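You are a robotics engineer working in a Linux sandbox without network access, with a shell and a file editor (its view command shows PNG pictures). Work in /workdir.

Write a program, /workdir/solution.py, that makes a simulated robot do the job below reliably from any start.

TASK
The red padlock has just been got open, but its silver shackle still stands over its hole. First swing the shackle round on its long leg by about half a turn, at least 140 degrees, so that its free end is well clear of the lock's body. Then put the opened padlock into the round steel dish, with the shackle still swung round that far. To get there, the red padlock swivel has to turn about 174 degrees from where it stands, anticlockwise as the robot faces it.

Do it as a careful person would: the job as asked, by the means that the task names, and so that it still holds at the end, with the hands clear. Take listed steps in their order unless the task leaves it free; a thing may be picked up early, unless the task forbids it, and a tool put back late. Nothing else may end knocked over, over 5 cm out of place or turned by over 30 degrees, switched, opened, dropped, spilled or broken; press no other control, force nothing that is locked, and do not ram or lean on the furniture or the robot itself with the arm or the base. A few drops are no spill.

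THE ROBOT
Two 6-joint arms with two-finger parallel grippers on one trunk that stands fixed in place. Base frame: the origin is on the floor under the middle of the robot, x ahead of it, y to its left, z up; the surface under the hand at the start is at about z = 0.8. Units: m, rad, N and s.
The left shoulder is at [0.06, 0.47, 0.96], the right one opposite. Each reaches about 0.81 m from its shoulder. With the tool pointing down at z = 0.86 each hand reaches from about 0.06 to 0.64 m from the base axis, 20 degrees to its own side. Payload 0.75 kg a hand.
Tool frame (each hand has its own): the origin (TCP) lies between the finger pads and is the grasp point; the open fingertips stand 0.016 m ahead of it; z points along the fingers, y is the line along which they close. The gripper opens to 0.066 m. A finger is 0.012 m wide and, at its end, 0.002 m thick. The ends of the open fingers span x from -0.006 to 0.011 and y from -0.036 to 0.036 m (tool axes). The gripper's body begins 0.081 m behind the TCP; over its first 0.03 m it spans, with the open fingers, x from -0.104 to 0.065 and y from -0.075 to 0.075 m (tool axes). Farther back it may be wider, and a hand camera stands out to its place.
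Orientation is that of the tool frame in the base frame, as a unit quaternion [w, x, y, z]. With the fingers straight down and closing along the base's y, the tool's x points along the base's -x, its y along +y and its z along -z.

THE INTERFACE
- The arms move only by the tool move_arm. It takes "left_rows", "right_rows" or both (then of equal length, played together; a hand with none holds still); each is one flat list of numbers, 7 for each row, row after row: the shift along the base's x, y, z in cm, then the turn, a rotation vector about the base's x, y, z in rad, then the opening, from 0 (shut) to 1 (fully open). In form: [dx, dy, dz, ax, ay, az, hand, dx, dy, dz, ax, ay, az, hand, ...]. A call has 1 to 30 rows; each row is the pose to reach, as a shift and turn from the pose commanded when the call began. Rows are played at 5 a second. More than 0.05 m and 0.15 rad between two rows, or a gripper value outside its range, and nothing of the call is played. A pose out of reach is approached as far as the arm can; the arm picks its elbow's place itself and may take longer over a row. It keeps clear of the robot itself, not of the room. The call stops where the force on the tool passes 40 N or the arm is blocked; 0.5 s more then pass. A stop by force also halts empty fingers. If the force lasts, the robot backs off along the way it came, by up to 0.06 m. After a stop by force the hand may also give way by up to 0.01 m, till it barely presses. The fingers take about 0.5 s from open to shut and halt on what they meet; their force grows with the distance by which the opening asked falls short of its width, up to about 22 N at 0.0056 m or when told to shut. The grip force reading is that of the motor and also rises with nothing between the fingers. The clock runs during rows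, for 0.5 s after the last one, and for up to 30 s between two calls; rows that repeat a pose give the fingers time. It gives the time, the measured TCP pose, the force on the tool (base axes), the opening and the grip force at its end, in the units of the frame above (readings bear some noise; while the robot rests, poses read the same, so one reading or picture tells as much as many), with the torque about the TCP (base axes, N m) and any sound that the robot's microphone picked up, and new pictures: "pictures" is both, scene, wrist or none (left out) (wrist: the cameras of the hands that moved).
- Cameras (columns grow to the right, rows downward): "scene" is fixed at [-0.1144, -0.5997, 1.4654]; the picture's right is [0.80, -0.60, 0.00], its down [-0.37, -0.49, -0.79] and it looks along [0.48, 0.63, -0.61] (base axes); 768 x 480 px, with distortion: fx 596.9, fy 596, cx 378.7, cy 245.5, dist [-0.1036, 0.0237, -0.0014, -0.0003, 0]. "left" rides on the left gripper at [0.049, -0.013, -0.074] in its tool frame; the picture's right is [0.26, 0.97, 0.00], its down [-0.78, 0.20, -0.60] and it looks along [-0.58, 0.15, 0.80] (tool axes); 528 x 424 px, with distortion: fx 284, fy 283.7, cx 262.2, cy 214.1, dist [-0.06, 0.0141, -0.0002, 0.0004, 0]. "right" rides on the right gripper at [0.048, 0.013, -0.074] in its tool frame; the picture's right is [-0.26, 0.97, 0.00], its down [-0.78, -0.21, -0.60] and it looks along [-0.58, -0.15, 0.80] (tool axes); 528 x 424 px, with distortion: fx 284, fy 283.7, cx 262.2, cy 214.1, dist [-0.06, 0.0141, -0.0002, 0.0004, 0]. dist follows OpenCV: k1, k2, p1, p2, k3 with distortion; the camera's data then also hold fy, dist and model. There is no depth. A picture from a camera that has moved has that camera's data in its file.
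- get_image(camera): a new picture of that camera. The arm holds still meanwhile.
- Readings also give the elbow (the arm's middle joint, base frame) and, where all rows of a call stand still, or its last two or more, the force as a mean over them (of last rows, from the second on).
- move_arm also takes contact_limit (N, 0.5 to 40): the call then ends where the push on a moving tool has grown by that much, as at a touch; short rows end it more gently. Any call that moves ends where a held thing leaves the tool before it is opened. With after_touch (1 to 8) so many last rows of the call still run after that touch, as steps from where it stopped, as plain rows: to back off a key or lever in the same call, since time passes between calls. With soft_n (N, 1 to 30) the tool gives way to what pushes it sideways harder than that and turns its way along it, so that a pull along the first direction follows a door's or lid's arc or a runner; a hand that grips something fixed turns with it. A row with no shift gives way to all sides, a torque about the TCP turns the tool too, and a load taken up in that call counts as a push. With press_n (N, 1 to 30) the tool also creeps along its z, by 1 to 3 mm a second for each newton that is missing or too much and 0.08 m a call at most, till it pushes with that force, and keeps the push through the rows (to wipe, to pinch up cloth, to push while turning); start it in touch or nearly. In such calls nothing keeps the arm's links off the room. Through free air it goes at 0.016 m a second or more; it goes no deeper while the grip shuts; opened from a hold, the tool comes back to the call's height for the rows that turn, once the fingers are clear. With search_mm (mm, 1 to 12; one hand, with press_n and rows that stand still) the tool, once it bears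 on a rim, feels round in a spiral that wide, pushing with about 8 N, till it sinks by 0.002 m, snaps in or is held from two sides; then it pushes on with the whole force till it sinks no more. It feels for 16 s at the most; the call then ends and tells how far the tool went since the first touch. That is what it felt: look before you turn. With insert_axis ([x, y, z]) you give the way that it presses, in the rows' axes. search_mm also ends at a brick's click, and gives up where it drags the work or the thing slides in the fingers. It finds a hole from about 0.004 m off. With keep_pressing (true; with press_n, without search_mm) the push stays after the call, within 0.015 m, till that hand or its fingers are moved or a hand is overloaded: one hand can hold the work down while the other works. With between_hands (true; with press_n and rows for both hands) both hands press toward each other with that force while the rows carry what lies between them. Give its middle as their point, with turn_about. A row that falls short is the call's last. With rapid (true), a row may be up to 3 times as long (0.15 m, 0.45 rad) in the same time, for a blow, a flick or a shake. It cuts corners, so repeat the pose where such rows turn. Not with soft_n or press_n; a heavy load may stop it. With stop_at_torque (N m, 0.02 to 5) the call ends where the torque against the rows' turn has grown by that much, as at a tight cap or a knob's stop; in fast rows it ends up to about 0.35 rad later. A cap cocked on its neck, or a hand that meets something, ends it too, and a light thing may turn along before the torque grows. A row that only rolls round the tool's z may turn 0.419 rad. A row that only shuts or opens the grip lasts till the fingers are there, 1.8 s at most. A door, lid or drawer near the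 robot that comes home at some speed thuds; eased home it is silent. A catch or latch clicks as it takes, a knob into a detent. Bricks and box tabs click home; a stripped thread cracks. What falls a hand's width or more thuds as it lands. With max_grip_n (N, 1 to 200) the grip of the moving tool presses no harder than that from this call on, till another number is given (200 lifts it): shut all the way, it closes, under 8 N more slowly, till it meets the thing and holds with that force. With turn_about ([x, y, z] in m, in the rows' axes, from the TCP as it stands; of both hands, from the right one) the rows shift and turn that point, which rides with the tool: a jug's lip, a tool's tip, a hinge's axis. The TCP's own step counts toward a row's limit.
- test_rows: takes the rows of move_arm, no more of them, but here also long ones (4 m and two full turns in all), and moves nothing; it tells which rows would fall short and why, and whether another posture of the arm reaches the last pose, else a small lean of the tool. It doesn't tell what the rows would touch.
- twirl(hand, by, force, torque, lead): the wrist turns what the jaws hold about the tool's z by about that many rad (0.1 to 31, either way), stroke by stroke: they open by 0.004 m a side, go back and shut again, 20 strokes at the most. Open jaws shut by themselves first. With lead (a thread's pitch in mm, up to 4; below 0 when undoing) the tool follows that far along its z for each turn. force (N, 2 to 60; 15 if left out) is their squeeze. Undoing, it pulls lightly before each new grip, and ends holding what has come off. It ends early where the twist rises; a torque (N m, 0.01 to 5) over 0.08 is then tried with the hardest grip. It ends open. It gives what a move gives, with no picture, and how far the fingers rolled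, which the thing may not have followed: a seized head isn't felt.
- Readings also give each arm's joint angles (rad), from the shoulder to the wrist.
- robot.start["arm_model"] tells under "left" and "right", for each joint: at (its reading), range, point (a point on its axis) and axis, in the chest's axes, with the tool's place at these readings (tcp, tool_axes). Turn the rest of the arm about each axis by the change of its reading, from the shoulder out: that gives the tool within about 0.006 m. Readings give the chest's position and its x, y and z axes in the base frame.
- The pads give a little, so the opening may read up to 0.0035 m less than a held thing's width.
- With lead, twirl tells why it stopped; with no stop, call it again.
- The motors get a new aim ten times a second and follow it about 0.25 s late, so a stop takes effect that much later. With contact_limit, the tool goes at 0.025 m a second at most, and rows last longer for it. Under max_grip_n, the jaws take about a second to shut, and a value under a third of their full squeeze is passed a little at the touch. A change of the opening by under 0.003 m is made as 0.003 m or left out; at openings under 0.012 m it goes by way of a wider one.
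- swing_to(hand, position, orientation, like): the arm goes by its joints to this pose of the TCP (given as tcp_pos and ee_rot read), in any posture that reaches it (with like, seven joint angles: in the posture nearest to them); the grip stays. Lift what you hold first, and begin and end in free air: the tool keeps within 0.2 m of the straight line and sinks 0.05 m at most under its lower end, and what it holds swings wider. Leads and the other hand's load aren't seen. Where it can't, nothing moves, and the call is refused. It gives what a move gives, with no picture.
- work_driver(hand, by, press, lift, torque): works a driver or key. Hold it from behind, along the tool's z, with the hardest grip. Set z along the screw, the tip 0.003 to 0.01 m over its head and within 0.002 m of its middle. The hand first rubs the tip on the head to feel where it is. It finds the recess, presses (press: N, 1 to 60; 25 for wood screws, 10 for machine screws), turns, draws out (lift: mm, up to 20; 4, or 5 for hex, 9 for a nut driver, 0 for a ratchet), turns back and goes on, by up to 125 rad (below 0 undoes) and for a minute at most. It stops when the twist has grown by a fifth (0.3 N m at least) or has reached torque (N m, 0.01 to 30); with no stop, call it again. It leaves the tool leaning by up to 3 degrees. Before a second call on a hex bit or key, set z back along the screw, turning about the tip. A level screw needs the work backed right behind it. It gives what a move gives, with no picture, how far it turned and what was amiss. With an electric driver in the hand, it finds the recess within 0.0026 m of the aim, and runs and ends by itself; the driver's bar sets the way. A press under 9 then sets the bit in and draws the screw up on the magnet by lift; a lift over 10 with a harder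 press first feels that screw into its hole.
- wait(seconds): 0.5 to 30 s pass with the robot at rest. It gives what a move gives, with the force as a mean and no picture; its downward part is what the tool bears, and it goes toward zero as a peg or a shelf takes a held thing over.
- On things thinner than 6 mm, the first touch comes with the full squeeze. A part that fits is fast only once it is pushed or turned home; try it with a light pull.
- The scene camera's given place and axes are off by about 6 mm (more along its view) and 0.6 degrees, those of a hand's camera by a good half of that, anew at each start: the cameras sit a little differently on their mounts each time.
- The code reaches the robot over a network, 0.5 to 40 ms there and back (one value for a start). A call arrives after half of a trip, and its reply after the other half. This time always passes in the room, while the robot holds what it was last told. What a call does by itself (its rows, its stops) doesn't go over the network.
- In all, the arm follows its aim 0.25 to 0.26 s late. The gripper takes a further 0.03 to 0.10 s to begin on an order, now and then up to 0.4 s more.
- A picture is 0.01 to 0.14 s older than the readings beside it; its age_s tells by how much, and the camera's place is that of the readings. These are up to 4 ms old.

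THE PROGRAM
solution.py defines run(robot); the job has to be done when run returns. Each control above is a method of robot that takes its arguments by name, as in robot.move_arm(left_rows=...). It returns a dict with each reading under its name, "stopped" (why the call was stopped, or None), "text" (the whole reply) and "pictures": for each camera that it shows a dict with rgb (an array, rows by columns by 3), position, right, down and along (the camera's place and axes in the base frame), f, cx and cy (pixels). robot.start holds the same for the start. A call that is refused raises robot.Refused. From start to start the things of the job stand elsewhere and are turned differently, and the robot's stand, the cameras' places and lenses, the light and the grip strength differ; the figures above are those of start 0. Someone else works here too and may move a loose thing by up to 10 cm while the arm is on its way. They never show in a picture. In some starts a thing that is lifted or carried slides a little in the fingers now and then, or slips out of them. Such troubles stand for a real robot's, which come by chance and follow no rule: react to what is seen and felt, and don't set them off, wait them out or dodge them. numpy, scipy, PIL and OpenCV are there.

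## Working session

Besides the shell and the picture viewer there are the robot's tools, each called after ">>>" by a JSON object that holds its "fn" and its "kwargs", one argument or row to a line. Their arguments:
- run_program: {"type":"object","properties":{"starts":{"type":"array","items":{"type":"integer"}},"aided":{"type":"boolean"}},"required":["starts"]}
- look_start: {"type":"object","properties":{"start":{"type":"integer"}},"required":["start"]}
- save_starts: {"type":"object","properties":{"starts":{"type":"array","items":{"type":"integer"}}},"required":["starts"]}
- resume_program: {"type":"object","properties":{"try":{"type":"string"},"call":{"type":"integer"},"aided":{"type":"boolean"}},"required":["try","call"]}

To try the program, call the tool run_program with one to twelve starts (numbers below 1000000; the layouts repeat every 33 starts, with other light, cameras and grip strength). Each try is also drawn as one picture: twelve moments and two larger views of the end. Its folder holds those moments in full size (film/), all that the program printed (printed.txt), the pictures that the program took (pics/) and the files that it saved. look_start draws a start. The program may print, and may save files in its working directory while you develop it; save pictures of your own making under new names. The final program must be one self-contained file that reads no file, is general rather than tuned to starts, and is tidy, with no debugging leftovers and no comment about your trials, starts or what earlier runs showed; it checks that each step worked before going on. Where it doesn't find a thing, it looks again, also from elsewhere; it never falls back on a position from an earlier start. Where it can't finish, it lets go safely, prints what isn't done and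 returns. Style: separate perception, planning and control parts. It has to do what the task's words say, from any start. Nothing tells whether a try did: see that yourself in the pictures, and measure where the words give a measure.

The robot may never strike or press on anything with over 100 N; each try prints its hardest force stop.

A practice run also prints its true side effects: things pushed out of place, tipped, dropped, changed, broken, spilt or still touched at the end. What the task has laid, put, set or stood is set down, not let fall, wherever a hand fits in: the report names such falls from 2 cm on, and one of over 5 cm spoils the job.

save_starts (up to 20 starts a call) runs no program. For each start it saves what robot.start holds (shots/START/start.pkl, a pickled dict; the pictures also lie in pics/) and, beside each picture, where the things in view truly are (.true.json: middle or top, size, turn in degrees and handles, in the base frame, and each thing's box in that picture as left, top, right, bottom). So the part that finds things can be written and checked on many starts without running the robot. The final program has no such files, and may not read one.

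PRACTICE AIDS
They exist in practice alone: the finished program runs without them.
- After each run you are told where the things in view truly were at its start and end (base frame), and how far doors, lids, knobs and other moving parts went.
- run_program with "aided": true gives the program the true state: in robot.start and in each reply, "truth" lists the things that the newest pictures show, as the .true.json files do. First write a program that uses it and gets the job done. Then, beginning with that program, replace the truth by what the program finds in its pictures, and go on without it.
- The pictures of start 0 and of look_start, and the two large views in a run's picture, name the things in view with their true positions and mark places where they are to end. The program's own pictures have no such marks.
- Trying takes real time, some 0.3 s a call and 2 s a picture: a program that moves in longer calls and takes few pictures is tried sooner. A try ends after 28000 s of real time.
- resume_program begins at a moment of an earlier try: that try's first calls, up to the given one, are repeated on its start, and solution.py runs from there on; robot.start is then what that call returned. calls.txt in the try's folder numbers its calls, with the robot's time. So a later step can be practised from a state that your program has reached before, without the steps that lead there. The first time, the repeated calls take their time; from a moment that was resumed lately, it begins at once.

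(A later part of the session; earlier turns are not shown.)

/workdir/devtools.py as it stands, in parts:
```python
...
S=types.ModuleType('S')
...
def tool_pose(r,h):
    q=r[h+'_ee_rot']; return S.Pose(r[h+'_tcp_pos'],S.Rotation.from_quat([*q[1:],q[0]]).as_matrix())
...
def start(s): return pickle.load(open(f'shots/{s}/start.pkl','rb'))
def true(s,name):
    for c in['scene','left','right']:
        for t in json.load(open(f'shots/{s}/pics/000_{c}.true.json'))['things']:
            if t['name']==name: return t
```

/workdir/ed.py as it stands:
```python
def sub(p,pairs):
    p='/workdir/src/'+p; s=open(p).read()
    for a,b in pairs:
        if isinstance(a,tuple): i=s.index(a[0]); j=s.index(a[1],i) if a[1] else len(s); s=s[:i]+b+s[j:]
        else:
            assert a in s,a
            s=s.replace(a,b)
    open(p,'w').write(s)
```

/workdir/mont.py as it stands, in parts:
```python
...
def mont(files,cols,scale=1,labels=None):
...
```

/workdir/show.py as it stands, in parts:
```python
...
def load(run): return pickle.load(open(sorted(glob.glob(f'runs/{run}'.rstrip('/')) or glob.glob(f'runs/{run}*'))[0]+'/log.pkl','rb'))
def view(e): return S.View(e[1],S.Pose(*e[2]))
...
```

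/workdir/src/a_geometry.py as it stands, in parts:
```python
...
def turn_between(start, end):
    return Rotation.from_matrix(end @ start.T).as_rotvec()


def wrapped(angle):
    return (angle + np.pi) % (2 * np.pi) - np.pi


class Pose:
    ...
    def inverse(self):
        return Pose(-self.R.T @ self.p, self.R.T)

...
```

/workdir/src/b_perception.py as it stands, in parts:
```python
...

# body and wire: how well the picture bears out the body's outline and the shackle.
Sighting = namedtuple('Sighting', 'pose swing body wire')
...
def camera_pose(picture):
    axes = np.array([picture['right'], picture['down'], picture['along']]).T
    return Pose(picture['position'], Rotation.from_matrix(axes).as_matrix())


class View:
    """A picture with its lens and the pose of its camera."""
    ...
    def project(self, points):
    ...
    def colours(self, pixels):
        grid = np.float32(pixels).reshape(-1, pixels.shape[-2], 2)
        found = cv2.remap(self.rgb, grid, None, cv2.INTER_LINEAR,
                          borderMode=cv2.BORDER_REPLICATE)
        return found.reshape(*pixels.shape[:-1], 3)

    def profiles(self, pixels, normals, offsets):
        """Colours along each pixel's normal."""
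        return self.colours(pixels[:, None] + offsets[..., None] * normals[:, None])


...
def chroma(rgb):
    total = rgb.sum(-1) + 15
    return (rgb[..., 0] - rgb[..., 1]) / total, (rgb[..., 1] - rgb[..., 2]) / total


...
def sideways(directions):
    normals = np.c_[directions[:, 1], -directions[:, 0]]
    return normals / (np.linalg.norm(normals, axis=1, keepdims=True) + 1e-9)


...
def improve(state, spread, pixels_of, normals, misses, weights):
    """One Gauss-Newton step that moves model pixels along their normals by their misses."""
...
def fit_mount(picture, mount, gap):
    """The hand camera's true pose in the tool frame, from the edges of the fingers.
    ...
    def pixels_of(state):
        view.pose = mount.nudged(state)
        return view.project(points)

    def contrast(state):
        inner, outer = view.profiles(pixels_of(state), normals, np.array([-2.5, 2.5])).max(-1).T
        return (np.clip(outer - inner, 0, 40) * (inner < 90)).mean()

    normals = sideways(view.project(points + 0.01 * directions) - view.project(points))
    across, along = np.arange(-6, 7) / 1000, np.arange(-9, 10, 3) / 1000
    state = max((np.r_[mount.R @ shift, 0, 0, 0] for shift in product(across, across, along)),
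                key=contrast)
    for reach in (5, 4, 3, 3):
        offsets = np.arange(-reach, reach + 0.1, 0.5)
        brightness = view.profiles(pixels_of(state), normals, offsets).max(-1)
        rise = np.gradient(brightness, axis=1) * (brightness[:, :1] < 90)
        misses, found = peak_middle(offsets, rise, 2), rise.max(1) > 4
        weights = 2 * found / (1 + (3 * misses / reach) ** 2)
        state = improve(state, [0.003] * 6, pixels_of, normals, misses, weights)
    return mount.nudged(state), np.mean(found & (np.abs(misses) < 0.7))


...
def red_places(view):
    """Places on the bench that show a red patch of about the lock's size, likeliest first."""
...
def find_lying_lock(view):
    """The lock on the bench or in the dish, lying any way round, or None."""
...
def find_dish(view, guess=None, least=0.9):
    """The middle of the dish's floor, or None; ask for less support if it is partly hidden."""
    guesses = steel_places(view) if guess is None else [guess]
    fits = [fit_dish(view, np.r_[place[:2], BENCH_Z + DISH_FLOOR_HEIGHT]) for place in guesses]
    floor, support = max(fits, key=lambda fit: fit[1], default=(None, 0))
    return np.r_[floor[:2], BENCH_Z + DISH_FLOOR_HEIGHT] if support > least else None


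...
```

```bash
cd /workdir; cat > t25.py <<'E'
from show import *
def mountfit(pic,given,gap):
    m,sh=S.fit_mount(pic,given,gap); return m,sh,(given.R.T@(m.p-given.p)*1000).round(1),(given.R.T@S.turn_between(given.R,m.R)/S.DEG).round(2)
st=start(97); ims=[]
for side in ('right','left'):
    pic=st['pictures'][side]; given=tool_pose(st,side).inverse()@S.camera_pose(pic); gap=st[side+'_finger_gap']
    m,sh,d,r=mountfit(pic,given,gap); print(side,sh,d,r)
    v=S.View(pic,m); im=cv2.resize((255*(pic['rgb'][...,::-1]/255)**.6).astype(np.uint8),None,fx=2.4,fy=2.4,interpolation=cv2.INTER_CUBIC)
    for sd in(-1,1):
        c=(S.FINGER_OUTLINE+[0,gap/2,0])*[1,sd,1]
        for a,b in zip(c,c[1:]):
            for u in v.project(a+np.linspace(0,1,15)[:,None]*(b-a)): cv2.circle(im,tuple(int(t) for t in 2.4*u+.7),1,(255,255,0),-1)
    ims.append(im[150:650])
    if side=='right':
        log=load('019_start97')
        for i in (4,5,6,7,8): print(i,mountfit(log[i][1],given,0.05 if i<7 else .049)[1:])
cv2.imwrite('v/a.png',np.vstack(ims))
for s in range(33):
    st=start(s)
    for side in ('right','left'):
        pic=st['pictures'][side]; given=tool_pose(st,side).inverse()@S.camera_pose(pic)
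        _,sh,d,r=mountfit(pic,given,st[side+'_finger_gap']); print(s,side[0],round(sh,2),d,r,end=' | ')
    print()
E
python t25.py
```

```text
right 0.6666666666666666 [0.7 7.1 4.5] [ 0.05  0.12 -0.47]
4 (np.float64(0.7166666666666667), array([1.3, 7. , 4.2]), array([-0.  ,  0.12, -0.49]))
5 (np.float64(0.7333333333333333), array([1.2, 7. , 4.2]), array([-0.01,  0.13, -0.49]))
6 (np.float64(0.7833333333333333), array([1.3, 7. , 4.2]), array([-0.01,  0.12, -0.48]))
7 (np.float64(0.5666666666666667), array([1.3, 6.9, 4.2]), array([-0.05,  0.12, -0.45]))
8 (np.float64(0.5666666666666667), array([1.3, 6.8, 4.7]), array([-0.05,  0.13, -0.45]))
left 0.85 [-0.5 -0.9  1.2] [ 0.02 -0.09  0.03]
0 r 0.97 [ 0.8 -1.2  1.7] [0.06 0.05 0.01] | 0 l 0.98 [0.4 2.6 1.2] [ 0.06  0.01 -0.16] | 
1 r 0.97 [ 1.3 -2.   2.2] [0.1  0.04 0.23] | 1 l 0.9 [-0.9  1.6 -0.9] [ 0.05 -0.04  0.1 ] | 
2 r 0.82 [1.9 6.2 0.4] [ 0.05  0.07 -0.27] | 2 l 0.92 [ 0.1 -0.2  2.2] [ 0.11  0.   -0.15] | 
3 r 0.82 [ 0.1 -4.1  5.4] [ 0.04  0.03 -0.  ] | 3 l 0.9 [ 0.   2.  -5.2] [ 0.13  0.03 -0.33] | 
4 r 0.67 [ 5.5  2.1 -4.3] [ 0.09  0.05 -0.14] | 4 l 0.85 [3.2 3.1 2.3] [0.02 0.06 0.24] | 
5 r 0.95 [-1.5  2.1 -4.3] [ 0.02  0.02 -0.18] | 5 l 0.93 [-0.7  2.8  0.2] [ 0.11 -0.    0.02] | 
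6 r 0.98 [-2.6  1.1 -0.6] [ 0.12 -0.    0.12] | 6 l 0.93 [2.1 3.8 1.2] [ 0.13  0.04 -0.25] | 
7 r 0.82 [3.1 2.7 3.1] [ 0.11  0.06 -0.12] | 7 l 0.62 [-1.5  3.7  3.8] [-0.02 -0.01  0.07] | 
8 r 0.97 [-0.3 -1.4  2.1] [ 0.15 -0.03  0.15] | 8 l 0.97 [-0.1  0.4 -2.5] [ 0.06 -0.04  0.14] | 
9 r 0.98 [ 2.2 -3.8  0.5] [ 0.01  0.09 -0.1 ] | 9 l 0.97 [ 0.2 -2.1 -0.3] [-0.02 -0.04  0.36] | 
10 r 0.97 [ 0.6 -1.4 -3.9] [ 0.09  0.04 -0.17] | 10 l 0.93 [-3.2  2.   5.4] [ 0.12 -0.01 -0.02] | 
11 r 1.0 [-3.1 -0.8  3.4] [ 0.15 -0.03  0.4 ] | 11 l 0.97 [ 3.2 -1.5  0.9] [ 0.03 -0.02  0.22] | 
12 r 1.0 [-1.  -1.9 -9.8] [ 0.   -0.01 -0.02] | 12 l 0.97 [-3.5  2.5 -0.8] [ 0.11 -0.03 -0.24] | 
13 r 0.97 [-0.5  0.9  3.3] [0.04 0.02 0.03] | 13 l 0.88 [-2.1  0.3 -0. ] [ 0.09 -0.11  0.16] | 
14 r 0.73 [-0.7  2.5  6.3] [ 0.07 -0.01  0.08] | 14 l 0.82 [-0.8  4.2  4.7] [0.11 0.   0.12] | 
15 r 0.93 [-1.7  3.4  6. ] [ 0.11 -0.   -0.07] | 15 l 1.0 [ 3.2 -5.5  2.8] [ 0.11 -0.02 -0.17] | 
16 r 0.98 [-2.1  2.4 -1.6] [ 0.05 -0.02 -0.04] | 16 l 0.92 [1.  0.2 3.9] [ 0.05 -0.    0.25] | 
17 r 1.0 [-3.2 -0.4  4.9] [ 0.1  -0.07  0.4 ] | 17 l 1.0 [  2.7   1.3 -11.7] [ 0.08  0.02 -0.02] | 
18 r 0.92 [-4.2 -0.7  9.7] [ 0.12 -0.   -0.07] | 18 l 0.93 [ 1.  -1.1  3.2] [0.08 0.02 0.04] | 
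19 r 0.97 [ 1.6  0.7 -2.4] [ 0.01  0.08 -0.34] | 19 l 0.95 [-0.4  0.7  1.1] [ 0.03 -0.03  0.09] | 
20 r 1.0 [-0.7  0.9 -2.5] [ 0.03 -0.01  0.06] | 20 l 0.93 [0.7 3.7 7.2] [ 0.06 -0.02  0.28] | 
21 r 0.87 [0.3 4.  1.6] [ 0.11  0.   -0.3 ] | 21 l 0.93 [-0.4  3.4 -1.6] [ 0.1  -0.05  0.02] | 
22 r 0.95 [1.7 1.3 0.2] [ 0.07  0.02 -0.21] | 22 l 0.97 [-1.2 -1.2 -2.6] [ 0.03 -0.01  0.01] | 
23 r 0.95 [ 2.2  0.4 -0.2] [ 0.06 -0.02  0.13] | 23 l 0.97 [ 0.1  1.6 -0.9] [ 0.08 -0.05 -0.07] | 
24 r 0.98 [ 1.5  0.9 -1.8] [ 0.05  0.06 -0.02] | 24 l 0.97 [ 1.3 -1.7  2.6] [-0.08 -0.03  0.46] | 
25 r 1.0 [ 0.  -2.9 -4.1] [0.03 0.01 0.02] | 25 l 0.97 [ 0.2  0.9 -4. ] [ 0.07 -0.04  0.09] | 
26 r 1.0 [  1.4   0.8 -10.5] [0.02 0.05 0.02] | 26 l 0.92 [-0.9 -3.9 -8.5] [ 0.01 -0.04 -0.07] | 
27 r 0.92 [-1.   4.7  6.8] [ 0.12 -0.   -0.04] | 27 l 0.98 [-0.2 -1.6  3.1] [ 0.1  -0.07 -0.21] | 
28 r 1.0 [ 4.  -2.6 -9.3] [ 0.    0.08 -0.14] | 28 l 0.95 [-1.6  1.9 -0. ] [ 0.09 -0.03  0.02] | 
29 r 0.92 [2.3 2.2 5.3] [0.14 0.01 0.12] | 29 l 0.95 [-2.5 -0.3  5.9] [ 0.16 -0.04 -0.38] | 
30 r 0.93 [ 0.8 -0.9  2.4] [ 0.02  0.02 -0.31] | 30 l 0.97 [-2.4 -5.2 -6.1] [ 0.02 -0.04 -0.1 ] | 
31 r 0.78 [-2.5  0.6  4.1] [ 0.08  0.03 -0.07] | 31 l 0.95 [ 0.1 -0.9 -1.8] [-0.09 -0.08  0.39] | 
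32 r 0.98 [-1.2 -0.7 -0. ] [ 0.1  -0.    0.12] | 32 l 0.95 [ 0.9  3.2 -0.6] [0.11 0.02 0.01] | 
```

View /workdir/v/a.png

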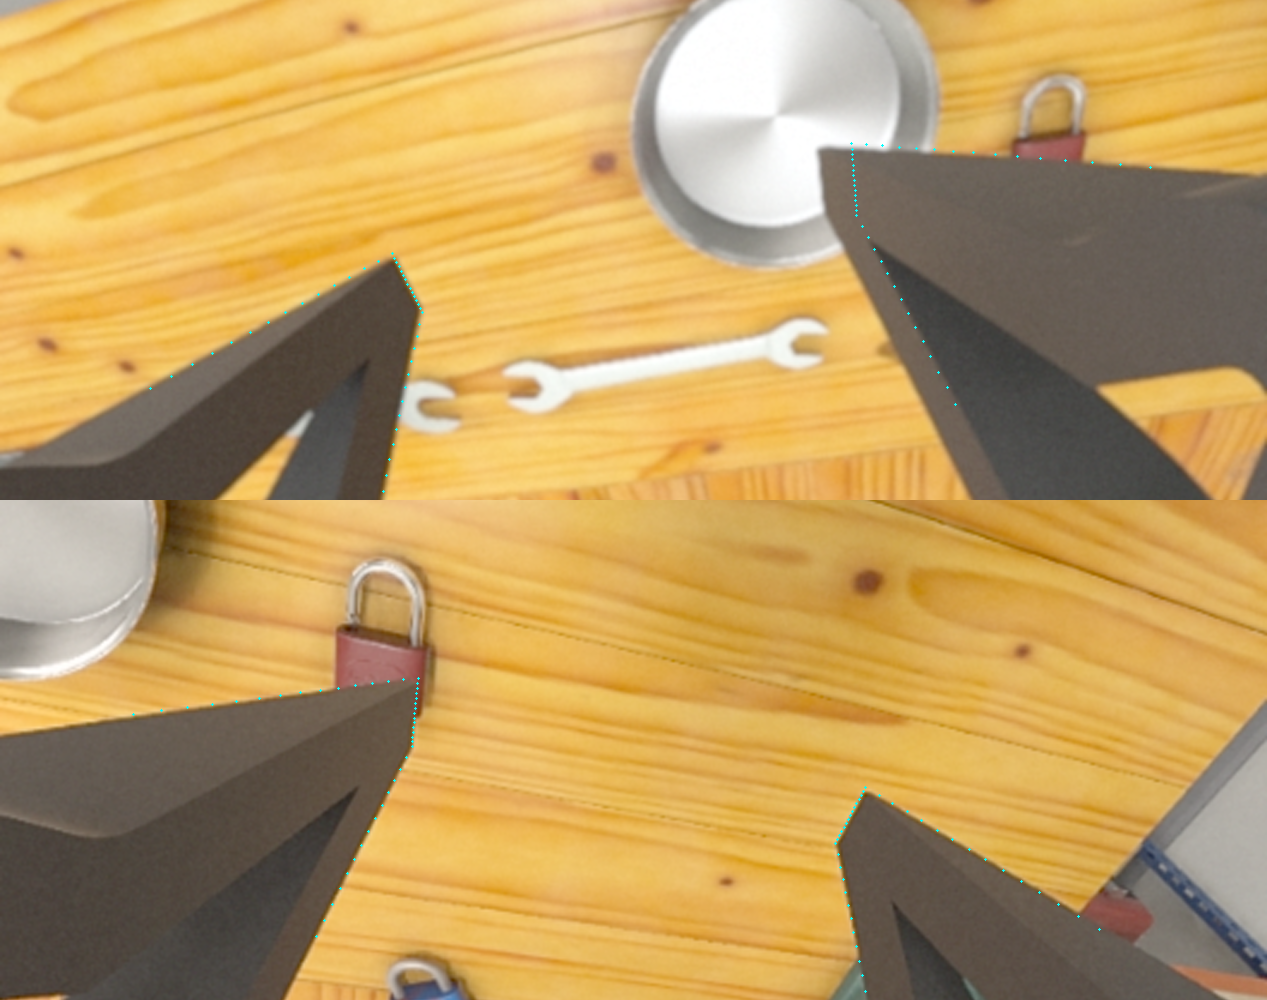

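>>> {"fn": "save_starts", "kwargs": {
  "starts": [200,201,202,203,204,205,206,207,208,209,210,211,212,213,214,215,216,217,218,219]
}}

```text
shots/200: start.pkl, pics/000_scene.true.json, pics/000_right.true.json, pics/000_left.true.json
shots/201: start.pkl, pics/000_scene.true.json, pics/000_right.true.json, pics/000_left.true.json
shots/202: start.pkl, pics/000_scene.true.json, pics/000_right.true.json, pics/000_left.true.json
shots/203: start.pkl, pics/000_scene.true.json, pics/000_right.true.json, pics/000_left.true.json
shots/204: start.pkl, pics/000_scene.true.json, pics/000_right.true.json, pics/000_left.true.json
shots/205: start.pkl, pics/000_scene.true.json, pics/000_right.true.json, pics/000_left.true.json
shots/206: start.pkl, pics/000_scene.true.json, pics/000_right.true.json, pics/000_left.true.json
shots/207: start.pkl, pics/000_scene.true.json, pics/000_right.true.json, pics/000_left.true.json
shots/208: start.pkl, pics/000_scene.true.json, pics/000_right.true.json, pics/000_left.true.json
shots/209: start.pkl, pics/000_scene.true.json, pics/000_right.true.json, pics/000_left.true.json
shots/210: start.pkl, pics/000_scene.true.json, pics/000_right.true.json, pics/000_left.true.json
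shots/211: start.pkl, pics/000_scene.true.json, pics/000_right.true.json, pics/000_left.true.json
shots/212: start.pkl, pics/000_scene.true.json, pics/000_right.true.json, pics/000_left.true.json
shots/213: start.pkl, pics/000_scene.true.json, pics/000_right.true.json, pics/000_left.true.json
shots/214: start.pkl, pics/000_scene.true.json, pics/000_right.true.json, pics/000_left.true.json
shots/215: start.pkl, pics/000_scene.true.json, pics/000_right.true.json, pics/000_left.true.json
shots/216: start.pkl, pics/000_scene.true.json, pics/000_right.true.json, pics/000_left.true.json
shots/217: start.pkl, pics/000_scene.true.json, pics/000_right.true.json, pics/000_left.true.json
shots/218: start.pkl, pics/000_scene.true.json, pics/000_right.true.json, pics/000_left.true.json
shots/219: start.pkl, pics/000_scene.true.json, pics/000_right.true.json, pics/000_left.true.json
```

>>> {"fn": "save_starts", "kwargs": {
  "starts": [220,221,222,223,224,225,226,227,228,229,230,231,232,233,234,235,236,237,238,239]
}}

```text
shots/220: start.pkl, pics/000_scene.true.json, pics/000_right.true.json, pics/000_left.true.json
shots/221: start.pkl, pics/000_scene.true.json, pics/000_right.true.json, pics/000_left.true.json
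shots/222: start.pkl, pics/000_scene.true.json, pics/000_right.true.json, pics/000_left.true.json
shots/223: start.pkl, pics/000_scene.true.json, pics/000_right.true.json, pics/000_left.true.json
shots/224: start.pkl, pics/000_scene.true.json, pics/000_right.true.json, pics/000_left.true.json
shots/225: start.pkl, pics/000_scene.true.json, pics/000_right.true.json, pics/000_left.true.json
shots/226: start.pkl, pics/000_scene.true.json, pics/000_right.true.json, pics/000_left.true.json
shots/227: start.pkl, pics/000_scene.true.json, pics/000_right.true.json, pics/000_left.true.json
shots/228: start.pkl, pics/000_scene.true.json, pics/000_right.true.json, pics/000_left.true.json
shots/229: start.pkl, pics/000_scene.true.json, pics/000_right.true.json, pics/000_left.true.json
shots/230: start.pkl, pics/000_scene.true.json, pics/000_right.true.json, pics/000_left.true.json
shots/231: start.pkl, pics/000_scene.true.json, pics/000_right.true.json, pics/000_left.true.json
shots/232: start.pkl, pics/000_scene.true.json, pics/000_right.true.json, pics/000_left.true.json
shots/233: start.pkl, pics/000_scene.true.json, pics/000_right.true.json, pics/000_left.true.json
shots/234: start.pkl, pics/000_scene.true.json, pics/000_right.true.json, pics/000_left.true.json
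shots/235: start.pkl, pics/000_scene.true.json, pics/000_right.true.json, pics/000_left.true.json
shots/236: start.pkl, pics/000_scene.true.json, pics/000_right.true.json, pics/000_left.true.json
shots/237: start.pkl, pics/000_scene.true.json, pics/000_right.true.json, pics/000_left.true.json
shots/238: start.pkl, pics/000_scene.true.json, pics/000_right.true.json, pics/000_left.true.json
shots/239: start.pkl, pics/000_scene.true.json, pics/000_right.true.json, pics/000_left.true.json
```

>>> {"fn": "save_starts", "kwargs": {
  "starts": [240,241,242,243,244,245,246,247,248,249,250,251,252,253,254,255,256,257,258,259]
}}

```text
shots/240: start.pkl, pics/000_scene.true.json, pics/000_right.true.json, pics/000_left.true.json
shots/241: start.pkl, pics/000_scene.true.json, pics/000_right.true.json, pics/000_left.true.json
shots/242: start.pkl, pics/000_scene.true.json, pics/000_right.true.json, pics/000_left.true.json
shots/243: start.pkl, pics/000_scene.true.json, pics/000_right.true.json, pics/000_left.true.json
shots/244: start.pkl, pics/000_scene.true.json, pics/000_right.true.json, pics/000_left.true.json
shots/245: start.pkl, pics/000_scene.true.json, pics/000_right.true.json, pics/000_left.true.json
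shots/246: start.pkl, pics/000_scene.true.json, pics/000_right.true.json, pics/000_left.true.json
shots/247: start.pkl, pics/000_scene.true.json, pics/000_right.true.json, pics/000_left.true.json
shots/248: start.pkl, pics/000_scene.true.json, pics/000_right.true.json, pics/000_left.true.json
shots/249: start.pkl, pics/000_scene.true.json, pics/000_right.true.json, pics/000_left.true.json
shots/250: start.pkl, pics/000_scene.true.json, pics/000_right.true.json, pics/000_left.true.json
shots/251: start.pkl, pics/000_scene.true.json, pics/000_right.true.json, pics/000_left.true.json
shots/252: start.pkl, pics/000_scene.true.json, pics/000_right.true.json, pics/000_left.true.json
shots/253: start.pkl, pics/000_scene.true.json, pics/000_right.true.json, pics/000_left.true.json
shots/254: start.pkl, pics/000_scene.true.json, pics/000_right.true.json, pics/000_left.true.json
shots/255: start.pkl, pics/000_scene.true.json, pics/000_right.true.json, pics/000_left.true.json
shots/256: start.pkl, pics/000_scene.true.json, pics/000_right.true.json, pics/000_left.true.json
shots/257: start.pkl, pics/000_scene.true.json, pics/000_right.true.json, pics/000_left.true.json
shots/258: start.pkl, pics/000_scene.true.json, pics/000_right.true.json, pics/000_left.true.json
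shots/259: start.pkl, pics/000_scene.true.json, pics/000_right.true.json, pics/000_left.true.json
```

```bash
cd /workdir; cat t2.py; cat mont.py
```

```text
from devtools import *
for s in range(33):
    d=start(s); L=np.array(true(s,'red padlock')['centre']); D=np.array(true(s,'steel parts dish')['centre']); o=f'{s:2d}'
    for c in['scene','left','right']:
        pose=None
        if c!='scene':
            m,q=S.fit_mount(d['pictures'][c],tool_pose(d,c).inverse()@S.camera_pose(d['pictures'][c]),d[c+'_finger_gap']); pose=tool_pose(d,c)@m; o+=' m%.2f'%q
        v=S.View(d['pictures'][c],pose); P=S.red_places(v); f=lambda p,T:'(%3.0f %3.0f)'%tuple((p-T)[:2]*1000)
        di=S.find_dish(v); o+=' L'+(''.join(f(p,L) for p in P) or '    -    ')+' D'+('    -    ' if di is None else f(di,D))
        if c!='right':
            k=S.find_lying_lock(v); o+=' '+('       -          ' if k is None else 'y%4.0f p%4.0f%s %.1f %.1f'%(S.wrapped(k.pose.heading-np.pi)/S.DEG,k.swing/S.DEG,'ud'[int(k.pose.R[2,2]<0)],k.body,k.wire))
        o+='|'
    print(o)
import cv2,numpy as np,sys
def mont(files,cols,scale=1,labels=None):
    ims=[cv2.imread(f) if isinstance(f,str) else f for f in files]
    ims=[cv2.resize(i,None,fx=scale,fy=scale,interpolation=cv2.INTER_AREA if scale<1 else cv2.INTER_CUBIC) for i in ims]
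    h=max(i.shape[0] for i in ims); w=max(i.shape[1] for i in ims)
    rows=(len(ims)+cols-1)//cols
    out=np.zeros((rows*h,cols*w,3),np.uint8)
    for k,i in enumerate(ims):
        r,c=divmod(k,cols); out[r*h:r*h+i.shape[0],c*w:c*w+i.shape[1]]=i
        if labels: 
            cv2.putText(out,str(labels[k]),(c*w+3,r*h+16),0,.5,(0,0,0),3); cv2.putText(out,str(labels[k]),(c*w+3,r*h+16),0,.5,(255,255,255),1)
    return out
```

```bash
cd /workdir; cat > t26.py <<'E'
from devtools import *
import os
ALL=sorted(int(s) for s in os.listdir('shots'))
rows=[]
for s in ALL:
    st=start(s)
    for side in ('right','left'):
        pic=st['pictures'][side]; given=tool_pose(st,side).inverse()@S.camera_pose(pic); gap=st[side+'_finger_gap']
        m,sh=S.fit_mount(pic,given,gap); v=S.View(pic,m); P=[];Nn=[]
        for sd in(-1,1):
            c=(S.FINGER_OUTLINE+[0,gap/2,0])*[1,sd,1]
            for a,b in zip(c,c[1:]):
                p=a+np.linspace(.15,.85,10)[:,None]*(b-a); P.append(v.project(p)); Nn.append(S.sideways(v.project(p+.01*sd*(a-b))-v.project(p)))
        col=v.profiles(np.vstack(P),np.vstack(Nn),np.array([-2.5,2.5])); i=col[:,0]; o=col[:,1]
        rows.append((s,side,sh,*np.percentile(i.max(-1),[10,50,95]),*np.percentile(np.hypot(*S.chroma(i)),[50,95]),*np.percentile(o.max(-1),[10,50]),*(given.R.T@(m.p-given.p)*1000)))
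for r in sorted(rows,key=lambda r:r[2])[:22]: print(r[0],r[1][0],np.round(r[2:],2))
a=np.array([r[2:] for r in rows if r[2]>.85]); print(len(rows),len(a)); print(np.percentile(a,[0,5,50,95,100],axis=0).round(2)); print(a.std(0))
E
python t26.py
```

```text
231 r [  0.32  44.45  88.86 191.72   0.18   0.26  98.14 246.41  -2.02   0.02   7.8 ]
234 r [  0.32  61.1   84.28 254.93   0.14   0.29  92.86 248.98  -1.04   2.96   4.35]
202 r [  0.38  72.32  97.99 219.61   0.12   0.29 194.1  209.75   6.77  -1.33   5.28]
244 r [  0.45  46.    94.87 254.52   0.2    0.28  91.35 250.52  -1.54   0.59   7.5 ]
221 r [  0.52  57.88  89.71 104.8    0.1    0.18 241.43 252.83   0.86  -0.57   7.28]
222 r [  0.53  44.99  65.27  89.01   0.14   0.27 130.43 204.18   2.19   5.94  10.87]
257 l [  0.57  64.04  70.85  81.58   0.07   0.2  165.66 232.29   0.65   1.35  14.95]
213 l [  0.6   68.23  73.47 100.43   0.07   0.1   92.47 133.16  -0.52   3.48  -5.11]
219 l [  0.6   62.04  70.06 104.25   0.02   0.04  71.91 132.13  -2.53   5.14   2.71]
257 r [  0.6   54.49  83.22 113.33   0.1    0.2  221.64 249.82   3.73   0.12   0.58]
7 l [  0.62  78.73  86.24 109.56   0.14   0.19 173.97 251.82  -1.45   3.73   3.81]
254 r [  0.62  66.38  80.88 109.59   0.21   0.29 243.71 253.17   1.81  -3.02  -2.3 ]
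217 r [  0.65  62.58  86.61  98.37   0.13   0.21 150.79 246.1   -0.12  -0.82  -2.98]
220 r [  0.65  62.51  76.97 118.96   0.14   0.2  247.59 253.51   0.75  -3.3    0.04]
239 r [  0.65  62.82  87.72  96.01   0.13   0.17 240.88 252.18   3.06   3.48   1.14]
4 r [  0.67  58.07  75.93 106.07   0.21   0.33 222.85 251.32   5.51   2.15  -4.3 ]
97 r [  0.67  31.56  63.84  79.52   0.09   0.22  67.45 207.47   0.69   7.08   4.5 ]
202 l [  0.67  64.34  75.61 114.41   0.13   0.2  195.54 229.63   1.05   2.36   0.31]
243 r [  0.67  58.55  72.9  101.29   0.1    0.17 243.84 252.95  -1.52   0.32  -0.71]
212 r [  0.68  53.66  82.44  98.71   0.11   0.19 210.91 245.49  -2.47   1.39   0.22]
226 r [  0.7   58.29  83.24  95.92   0.14   0.22 187.22 239.75   4.24  -1.76  -4.26]
231 l [  0.72  58.56  75.12 110.27   0.2    0.24 211.49 246.7    1.92   3.13   1.76]
188 150
[[  0.87  31.26  42.22  46.31   0.05   0.08  74.48 168.12  -5.13  -5.5  -11.73]
 [  0.89  37.51  47.62  55.14   0.09   0.14 119.75 179.53  -3.18  -2.87  -7.66]
 [  0.95  48.1   61.42  71.31   0.14   0.19 188.75 219.1   -0.02   0.72  -0.03]
 [  1.    67.34  78.01  89.53   0.18   0.24 231.33 251.37   3.55   3.91   5.63]
 [  1.    76.18  86.84  97.67   0.2    0.27 248.14 253.81   5.12   5.25   9.74]]
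[ 0.0317  9.6245  9.4502 11.1337  0.0281  0.0302 33.8329 20.9681  2.0557  2.1002  3.9408]
```

```bash
cd /workdir; python - <<'E'
from ed import sub
sub('b_perception.py',[(("    def contrast(state):\n        inner, outer","    for reach in (5, 4, 3, 3):"),
'''    normals = sideways(view.project(points + 0.01 * directions) - view.project(points))
    across, along = np.arange(-11, 12) / 1000, np.arange(-18, 19, 3) / 1000
    shifts = np.array(list(product(across, across, along))) @ mount.R.T
    pixels = view.project(points - shifts[:, None])
    inner, outer = (view.colours(pixels + side * normals).max(-1) for side in (-2.5, 2.5))
    contrast = np.clip(outer - inner, 0, 80) * (inner < FINGER_BRIGHTNESS)
    state = np.r_[shifts[contrast.mean(1).argmax()], 0, 0, 0]
'''),
("(brightness[:, :1] < 90)","(brightness[:, :1] < FINGER_BRIGHTNESS)"),
("state = improve(state, [0.003] * 6, pixels_of","state = improve(state, [0.004] * 6, pixels_of"),
("# body and wire: how well","FINGER_BRIGHTNESS = 130  # the fingers show darker than this\n\n# body and wire: how well")])
E
time python t26.py
```

```text
219 l [  0.68  62.23  70.16 104.01   0.02   0.03  71.97 133.58  -2.43   5.5    2.73]
201 l [  0.8   45.1   47.85  66.2    0.06   0.09  60.9  100.02   2.28   2.05   1.17]
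14 l [  0.83  53.98  62.4   75.81   0.08   0.15 152.14 200.98  -0.83   4.33   4.76]
213 l [  0.83  67.79  73.73 102.76   0.07   0.1   93.81 138.04  -0.59   3.89  -5.06]
2 r [  0.85  41.06  74.5   89.05   0.12   0.21 135.77 212.28   1.91   6.37   0.4 ]
97 l [  0.85  51.67  58.25  68.58   0.15   0.19 107.28 211.69  -0.36  -0.82   1.17]
222 r [  0.85  40.05  58.9   84.99   0.16   0.21 184.56 208.17   2.29   6.64  11.17]
229 r [  0.85  39.74  62.61  74.04   0.15   0.21 124.54 228.86   2.97   1.51   4.62]
21 r [  0.87  46.34  59.03  70.38   0.13   0.23 204.87 215.04   0.28   4.13   1.64]
257 l [  0.87  63.45  70.74  81.93   0.07   0.18 172.3  233.04   0.56   1.47  15.08]
13 l [  0.88  59.88  64.78  74.34   0.1    0.17 144.91 236.85  -2.01   0.46  -0.04]
208 r [  0.88  39.17  64.36  74.39   0.13   0.2  144.39 186.14   1.18   3.44   3.32]
225 l [  0.88  44.74  48.24  55.64   0.05   0.08  94.71 186.3   -2.94   0.65   1.67]
231 r [  0.88  54.36  97.48 129.02   0.17   0.21 241.56 252.44   0.28   1.97   0.58]
249 l [  0.88  43.5   47.32  60.44   0.19   0.24 146.37 180.31   0.35   2.76  -0.01]
1 l [  0.9   47.22  52.05  71.15   0.16   0.18  74.46 191.49  -0.83   1.7   -0.94]
2 l [  0.9   50.04  55.19  64.85   0.07   0.15 140.41 178.72   0.11  -0.11   2.19]
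6 l [  0.9   48.35  53.93  63.35   0.16   0.22 139.09 200.78   2.12   3.87   1.18]
7 r [  0.9   54.91  82.44  94.73   0.12   0.17 208.1  237.03   3.11   2.86   3.12]
7 l [  0.9   78.16  85.84 111.19   0.14   0.19 176.97 252.65  -1.5    4.19   3.81]
200 r [  0.9   34.93  54.36  61.05   0.17   0.24  97.31 187.51   3.49   1.13  -3.16]
245 l [  0.9   47.52  54.08  61.02   0.15   0.19 162.6  200.47  -2.23   2.08   1.96]
188 180
[[  0.87  31.26  42.21  46.31   0.05   0.08  74.46 168.27  -5.1   -5.44 -11.74]
 [  0.9   37.77  48.15  55.99   0.09   0.15 125.26 182.26  -3.18  -2.93  -7.25]
 [  0.95  49.96  64.43  75.17   0.14   0.2  189.61 224.73   0.14   0.82   0.13]
 [  1.    68.33  83.61 104.19   0.18   0.25 243.21 252.92   3.62   4.2    6.25]
 [  1.    78.16  97.48 129.02   0.21   0.33 249.38 253.99   7.15   9.21  15.08]]
[ 0.0306  9.9017 11.2178 15.3063  0.0296  0.0327 34.6278 21.8227  2.1261  2.2433  4.1453]
real	0m21.290s
user	0m19.185s
sys	0m2.337s
```

```bash
cd /workdir; sed -i 's/FINGER_BRIGHTNESS = 130/FINGER_BRIGHTNESS = 160/' src/b_perception.py; python t26.py | head -6; cat > t27.py <<'E'
from devtools import *
import os,sys
ALL=sorted(int(s) for s in os.listdir('shots') if int(s)>40)
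for s in ALL[int(sys.argv[1])::2]:
    d=start(s); L=np.array(true(s,'red padlock')['centre']); D=np.array(true(s,'steel parts dish')['centre']); o=f'{s:3d}'
    for c in['scene','left','right']:
        pose=None
        if c!='scene':
            m,q=S.fit_mount(d['pictures'][c],tool_pose(d,c).inverse()@S.camera_pose(d['pictures'][c]),d[c+'_finger_gap']); pose=tool_pose(d,c)@m
        v=S.View(d['pictures'][c],pose); P=S.red_places(v); f=lambda p,T:'(%3.0f %3.0f)'%tuple((p-T)[:2]*1000)
        o+=' L'+(''.join(f(p,L) for p in P) or '    -    ')
        if c=='scene':
            di=S.find_dish(v); o+=' D'+('    -    ' if di is None else f(di,D))
        if c=='left':
            k=S.find_lying_lock(v); o+=' '+('       -          ' if k is None else 'y%4.0f p%4.0f%s %.1f %.1f'%(S.wrapped(k.pose.heading-np.pi)/S.DEG,k.swing/S.DEG,'ud'[int(k.pose.R[2,2]<0)],k.body,k.wire))
        o+='|'
    print(o)
E
(python t27.py 0 > v/o0.txt &  python t27.py 1 > v/o1.txt; wait); sort -n v/o0.txt v/o1.txt
python - <<'E'
from devtools import *
L=[(231,'right'),(234,'right'),(202,'right'),(244,'right'),(219,'left'),(201,'left'),(221,'right'),(225,'left'),(97,'right')]
cv2.imwrite('v/a.png',mont([start(s)['pictures'][c]['rgb'][...,::-1].copy() for s,c in L],3,.8,L))
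E
```

```text
219 l [  0.68  62.23  70.16 104.01   0.02   0.03  71.97 133.58  -2.43   5.5    2.73]
201 l [  0.8   45.1   47.85  66.2    0.06   0.09  60.9  100.02   2.28   2.05   1.17]
14 l [  0.82  53.97  62.43  75.41   0.08   0.15 152.14 201.04  -0.83   4.32   4.76]
213 l [  0.83  67.79  73.73 102.76   0.07   0.1   93.81 138.04  -0.59   3.89  -5.06]
229 r [  0.83  39.74  62.61  74.07   0.15   0.21 124.43 228.86   2.97   1.51   4.62]
2 r [  0.85  41.06  74.5   89.05   0.12   0.21 135.77 212.28   1.91   6.37   0.4 ]
 97 L( 16   1) D( 19   2)| L(-13 -21)        -          | L(-11  18)|
200 L(  6   2) D( 11   5)| L( 14  12) y  -1 p  13u 0.8 1.0| L( -7   2)|
201 L( 34  12) D( 23   6)| L    -            -          | L    -    |
202 L(-16 -16) D(-13 -19)| L(-34   7) y   2 p  23u 0.8 1.0| L( -1  11)|
203 L( -2  -6) D(  1  -4)| L(-22  -6) y   4 p  12u 0.8 0.9| L    -    |
204 L( -4  -3) D( -0  -3)| L( 20   7) y  -0 p   8u 0.8 0.5| L( -3   2)|
205 L( -8 -11) D( -3 -13)| L(  9   6) y   3 p  -0u 0.7 0.8| L(  3 -22)|
206 L( -4 -13) D(  4  -7)| L(-22 -11) y  -1 p  19u 0.7 1.0| L(-10 -16)|
207 L( -6   2) D( -2  -2)| L( -2  -2) y   2 p  21u 0.8 0.8| L    -    |
208 L( -2 -12) D( -1 -12)| L( -8  16) y   5 p  19u 0.8 1.0| L    -    |
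209 L( -7   2) D( -2   5)| L    -            -          | L( -6   6)|
210 L( -4  10) D(  5   8)| L(  2  -8) y  -1 p   8u 0.9 0.9| L(-23   0)|
211 L( -2   9) D(  0  11)| L( -0  18) y  -2 p   8u 0.4 0.8| L    -    |
212 L( -5   6) D(  2   6)| L    -            -          | L( -6  11)|
213 L(  5 -22) D(  9 -16)| L    -            -          | L    -    |
214 L(  1   8) D(  3   4)| L(  2 -13) y   3 p   7u 0.9 1.0| L(  7   1)|
215 L( -3  12) D(  1   8)| L(-19  -4) y   0 p  15u 0.6 0.9| L(  3  -5)|
216 L(  8   1) D( 14   3)| L    -            -          | L( 16 -30)|
217 L( -6  11) D(  1  10)| L( 12   6) y  -1 p   7u 0.8 1.0| L( 10   5)|
218 L(  8   7) D( 10   8)| L( 15   0) y   4 p  10u 0.9 0.9| L( -6   1)|
219 L(  6   1) D(  7   3)| L    -            -          | L    -    |
220 L(-13  11) D( -9  10)| L( 12  11) y   1 p   4u 0.9 0.9| L( -8  34)|
221 L(-11  -5) D( -3  -4)| L(  4  -2) y  -4 p   6u 0.8 1.0| L    -    |
222 L(  3  -6) D(  7  -7)| L(  3  -4) y  -1 p  11u 0.8 1.0| L    -    |
223 L( -6   4) D( -4  -1)| L(  1   2) y  -0 p  18u 0.8 1.0| L( -9  -4)|
224 L(-13  -5) D( -7  -7)| L(-13  18) y   3 p  19u 0.8 1.0| L    -    |
225 L(-15  -0) D(-13   4)| L    -            -          | L( 36 -15)|
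226 L( -0  -7) D(  0  -7)| L    -            -          | L( 17   5)|
227 L(  0  -3) D(  4  -5)| L(  5  26) y   3 p   9u 0.8 1.0| L(-27  16)|
228 L(-14  -6) D( -8  -0)| L( -0  20) y   7 p  21u 0.8 1.0| L    -    |
229 L(  6   6) D( 12  10)| L    -            -          | L(-11  21)|
230 L(-11  -7) D( -6  -6)| L( 12  -2) y   5 p 116u 0.5 0.5| L    -    |
231 L(-15   1)(-210 -534) D( -8  -2)| L(-13 -13) y  -5 p   7u 0.8 0.9| L( 15   0)|
232 L(  4  -5) D( 15  -4)| L(  3 -13) y  -2 p  19u 0.8 0.9| L(  4 -10)|
233 L( -6   4) D(  0   4)| L(  7  19) y  -2 p   8u 0.7 1.0| L( -8   4)|
234 L(  2  -8) D(  7  -4)| L( -4   7) y   6 p  52u 0.6 0.5| L    -    |
235 L( -7  -0) D(  0   6)| L(-31   8) y   3 p  24u 0.7 0.9| L( -6  11)|
236 L( -6  -8) D(  1  -5)| L(-26  -8) y   2 p   9u 0.8 0.9| L( -9  11)|
237 L( -9   5) D( -4   7)| L( 27   5) y   3 p  11u 0.8 0.8| L( -1   3)|
238 L(  2 -18) D( -2 -17)| L    -            -          | L(  2 -20)|
239 L( 15   6) D( 16   7)| L(-32 -16) y  -2 p  26u 0.8 0.7| L    -    |
240 L(  6  -2) D(  9  -0)| L( -4  -3) y   2 p   8u 0.8 1.0| L( -6  14)|
241 L(-12   5)(-214 -138) D( -2  -1)| L( -5  12) y   3 p  10u 0.9 1.0| L    -    |
242 L( -8 -14) D( -1 -14)| L( -8 -18) y  -2 p  -4u 0.7 0.5| L    -    |
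243 L(-14  -6) D( -8  -7)| L    -            -          | L    -    |
244 L(  8  -1) D( 12   3)| L(  0   8) y  -2 p  11u 0.9 1.0| L( -8  10)|
245 L( -0   0) D(  3   2)| L(  3  -8) y   5 p  24u 0.8 1.0| L( -1   9)|
246 L( 12  -7) D( 15  -2)| L( 13  25) y   5 p   4u 0.9 0.9| L    -    |
247 L( -9  -0) D(  0   1)| L( -2 -12) y   3 p  13u 0.7 0.9| L(  6   7)|
248 L(-11   7) D( -3   8)| L(-15  -3) y  -2 p  10u 0.8 1.0| L(  4  -3)|
249 L(-10   1) D( -6   2)| L    -            -          | L( -2 -22)|
250 L( -7   7) D(  3   0)| L( 13   7) y  -1 p  11u 0.7 0.9| L( 18  -1)|
251 L(  6  11) D(  8   9)| L( 14   0) y  -1 p  38d 0.8 0.3| L( -7   3)|
252 L(-11 -12) D( -4  -7)| L(  1  -9)        -          | L    -    |
253 L( -9  -3) D( -5  -6)| L( 17  13) y   2 p   1u 0.9 0.9| L    -    |
254 L( 10   1) D( 16   1)| L(  9  -4) y  -1 p  21u 0.8 0.9| L    -    |
255 L( -6  -4) D(  1   0)| L(  4  -4) y  -2 p   4u 0.8 1.0| L(-19 -10)|
256 L( -9  -1)(255 -346)(253 -588) D(-10  -1)| L(  0   2) y  -1 p   9u 0.8 0.9| L    -    |
257 L( -2  -0) D( -1  -2)| L( -9  18) y   3 p  23u 0.7 0.8| L(  1  19)|
258 L(  1  -6) D( -1  -6)| L(  9 -15) y  -2 p  14u 0.8 0.6| L( 39  -2)|
259 L( -3   6) D( -1   9)| L( -5 -19) y  -1 p  23u 0.7 0.7| L    -    |
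```

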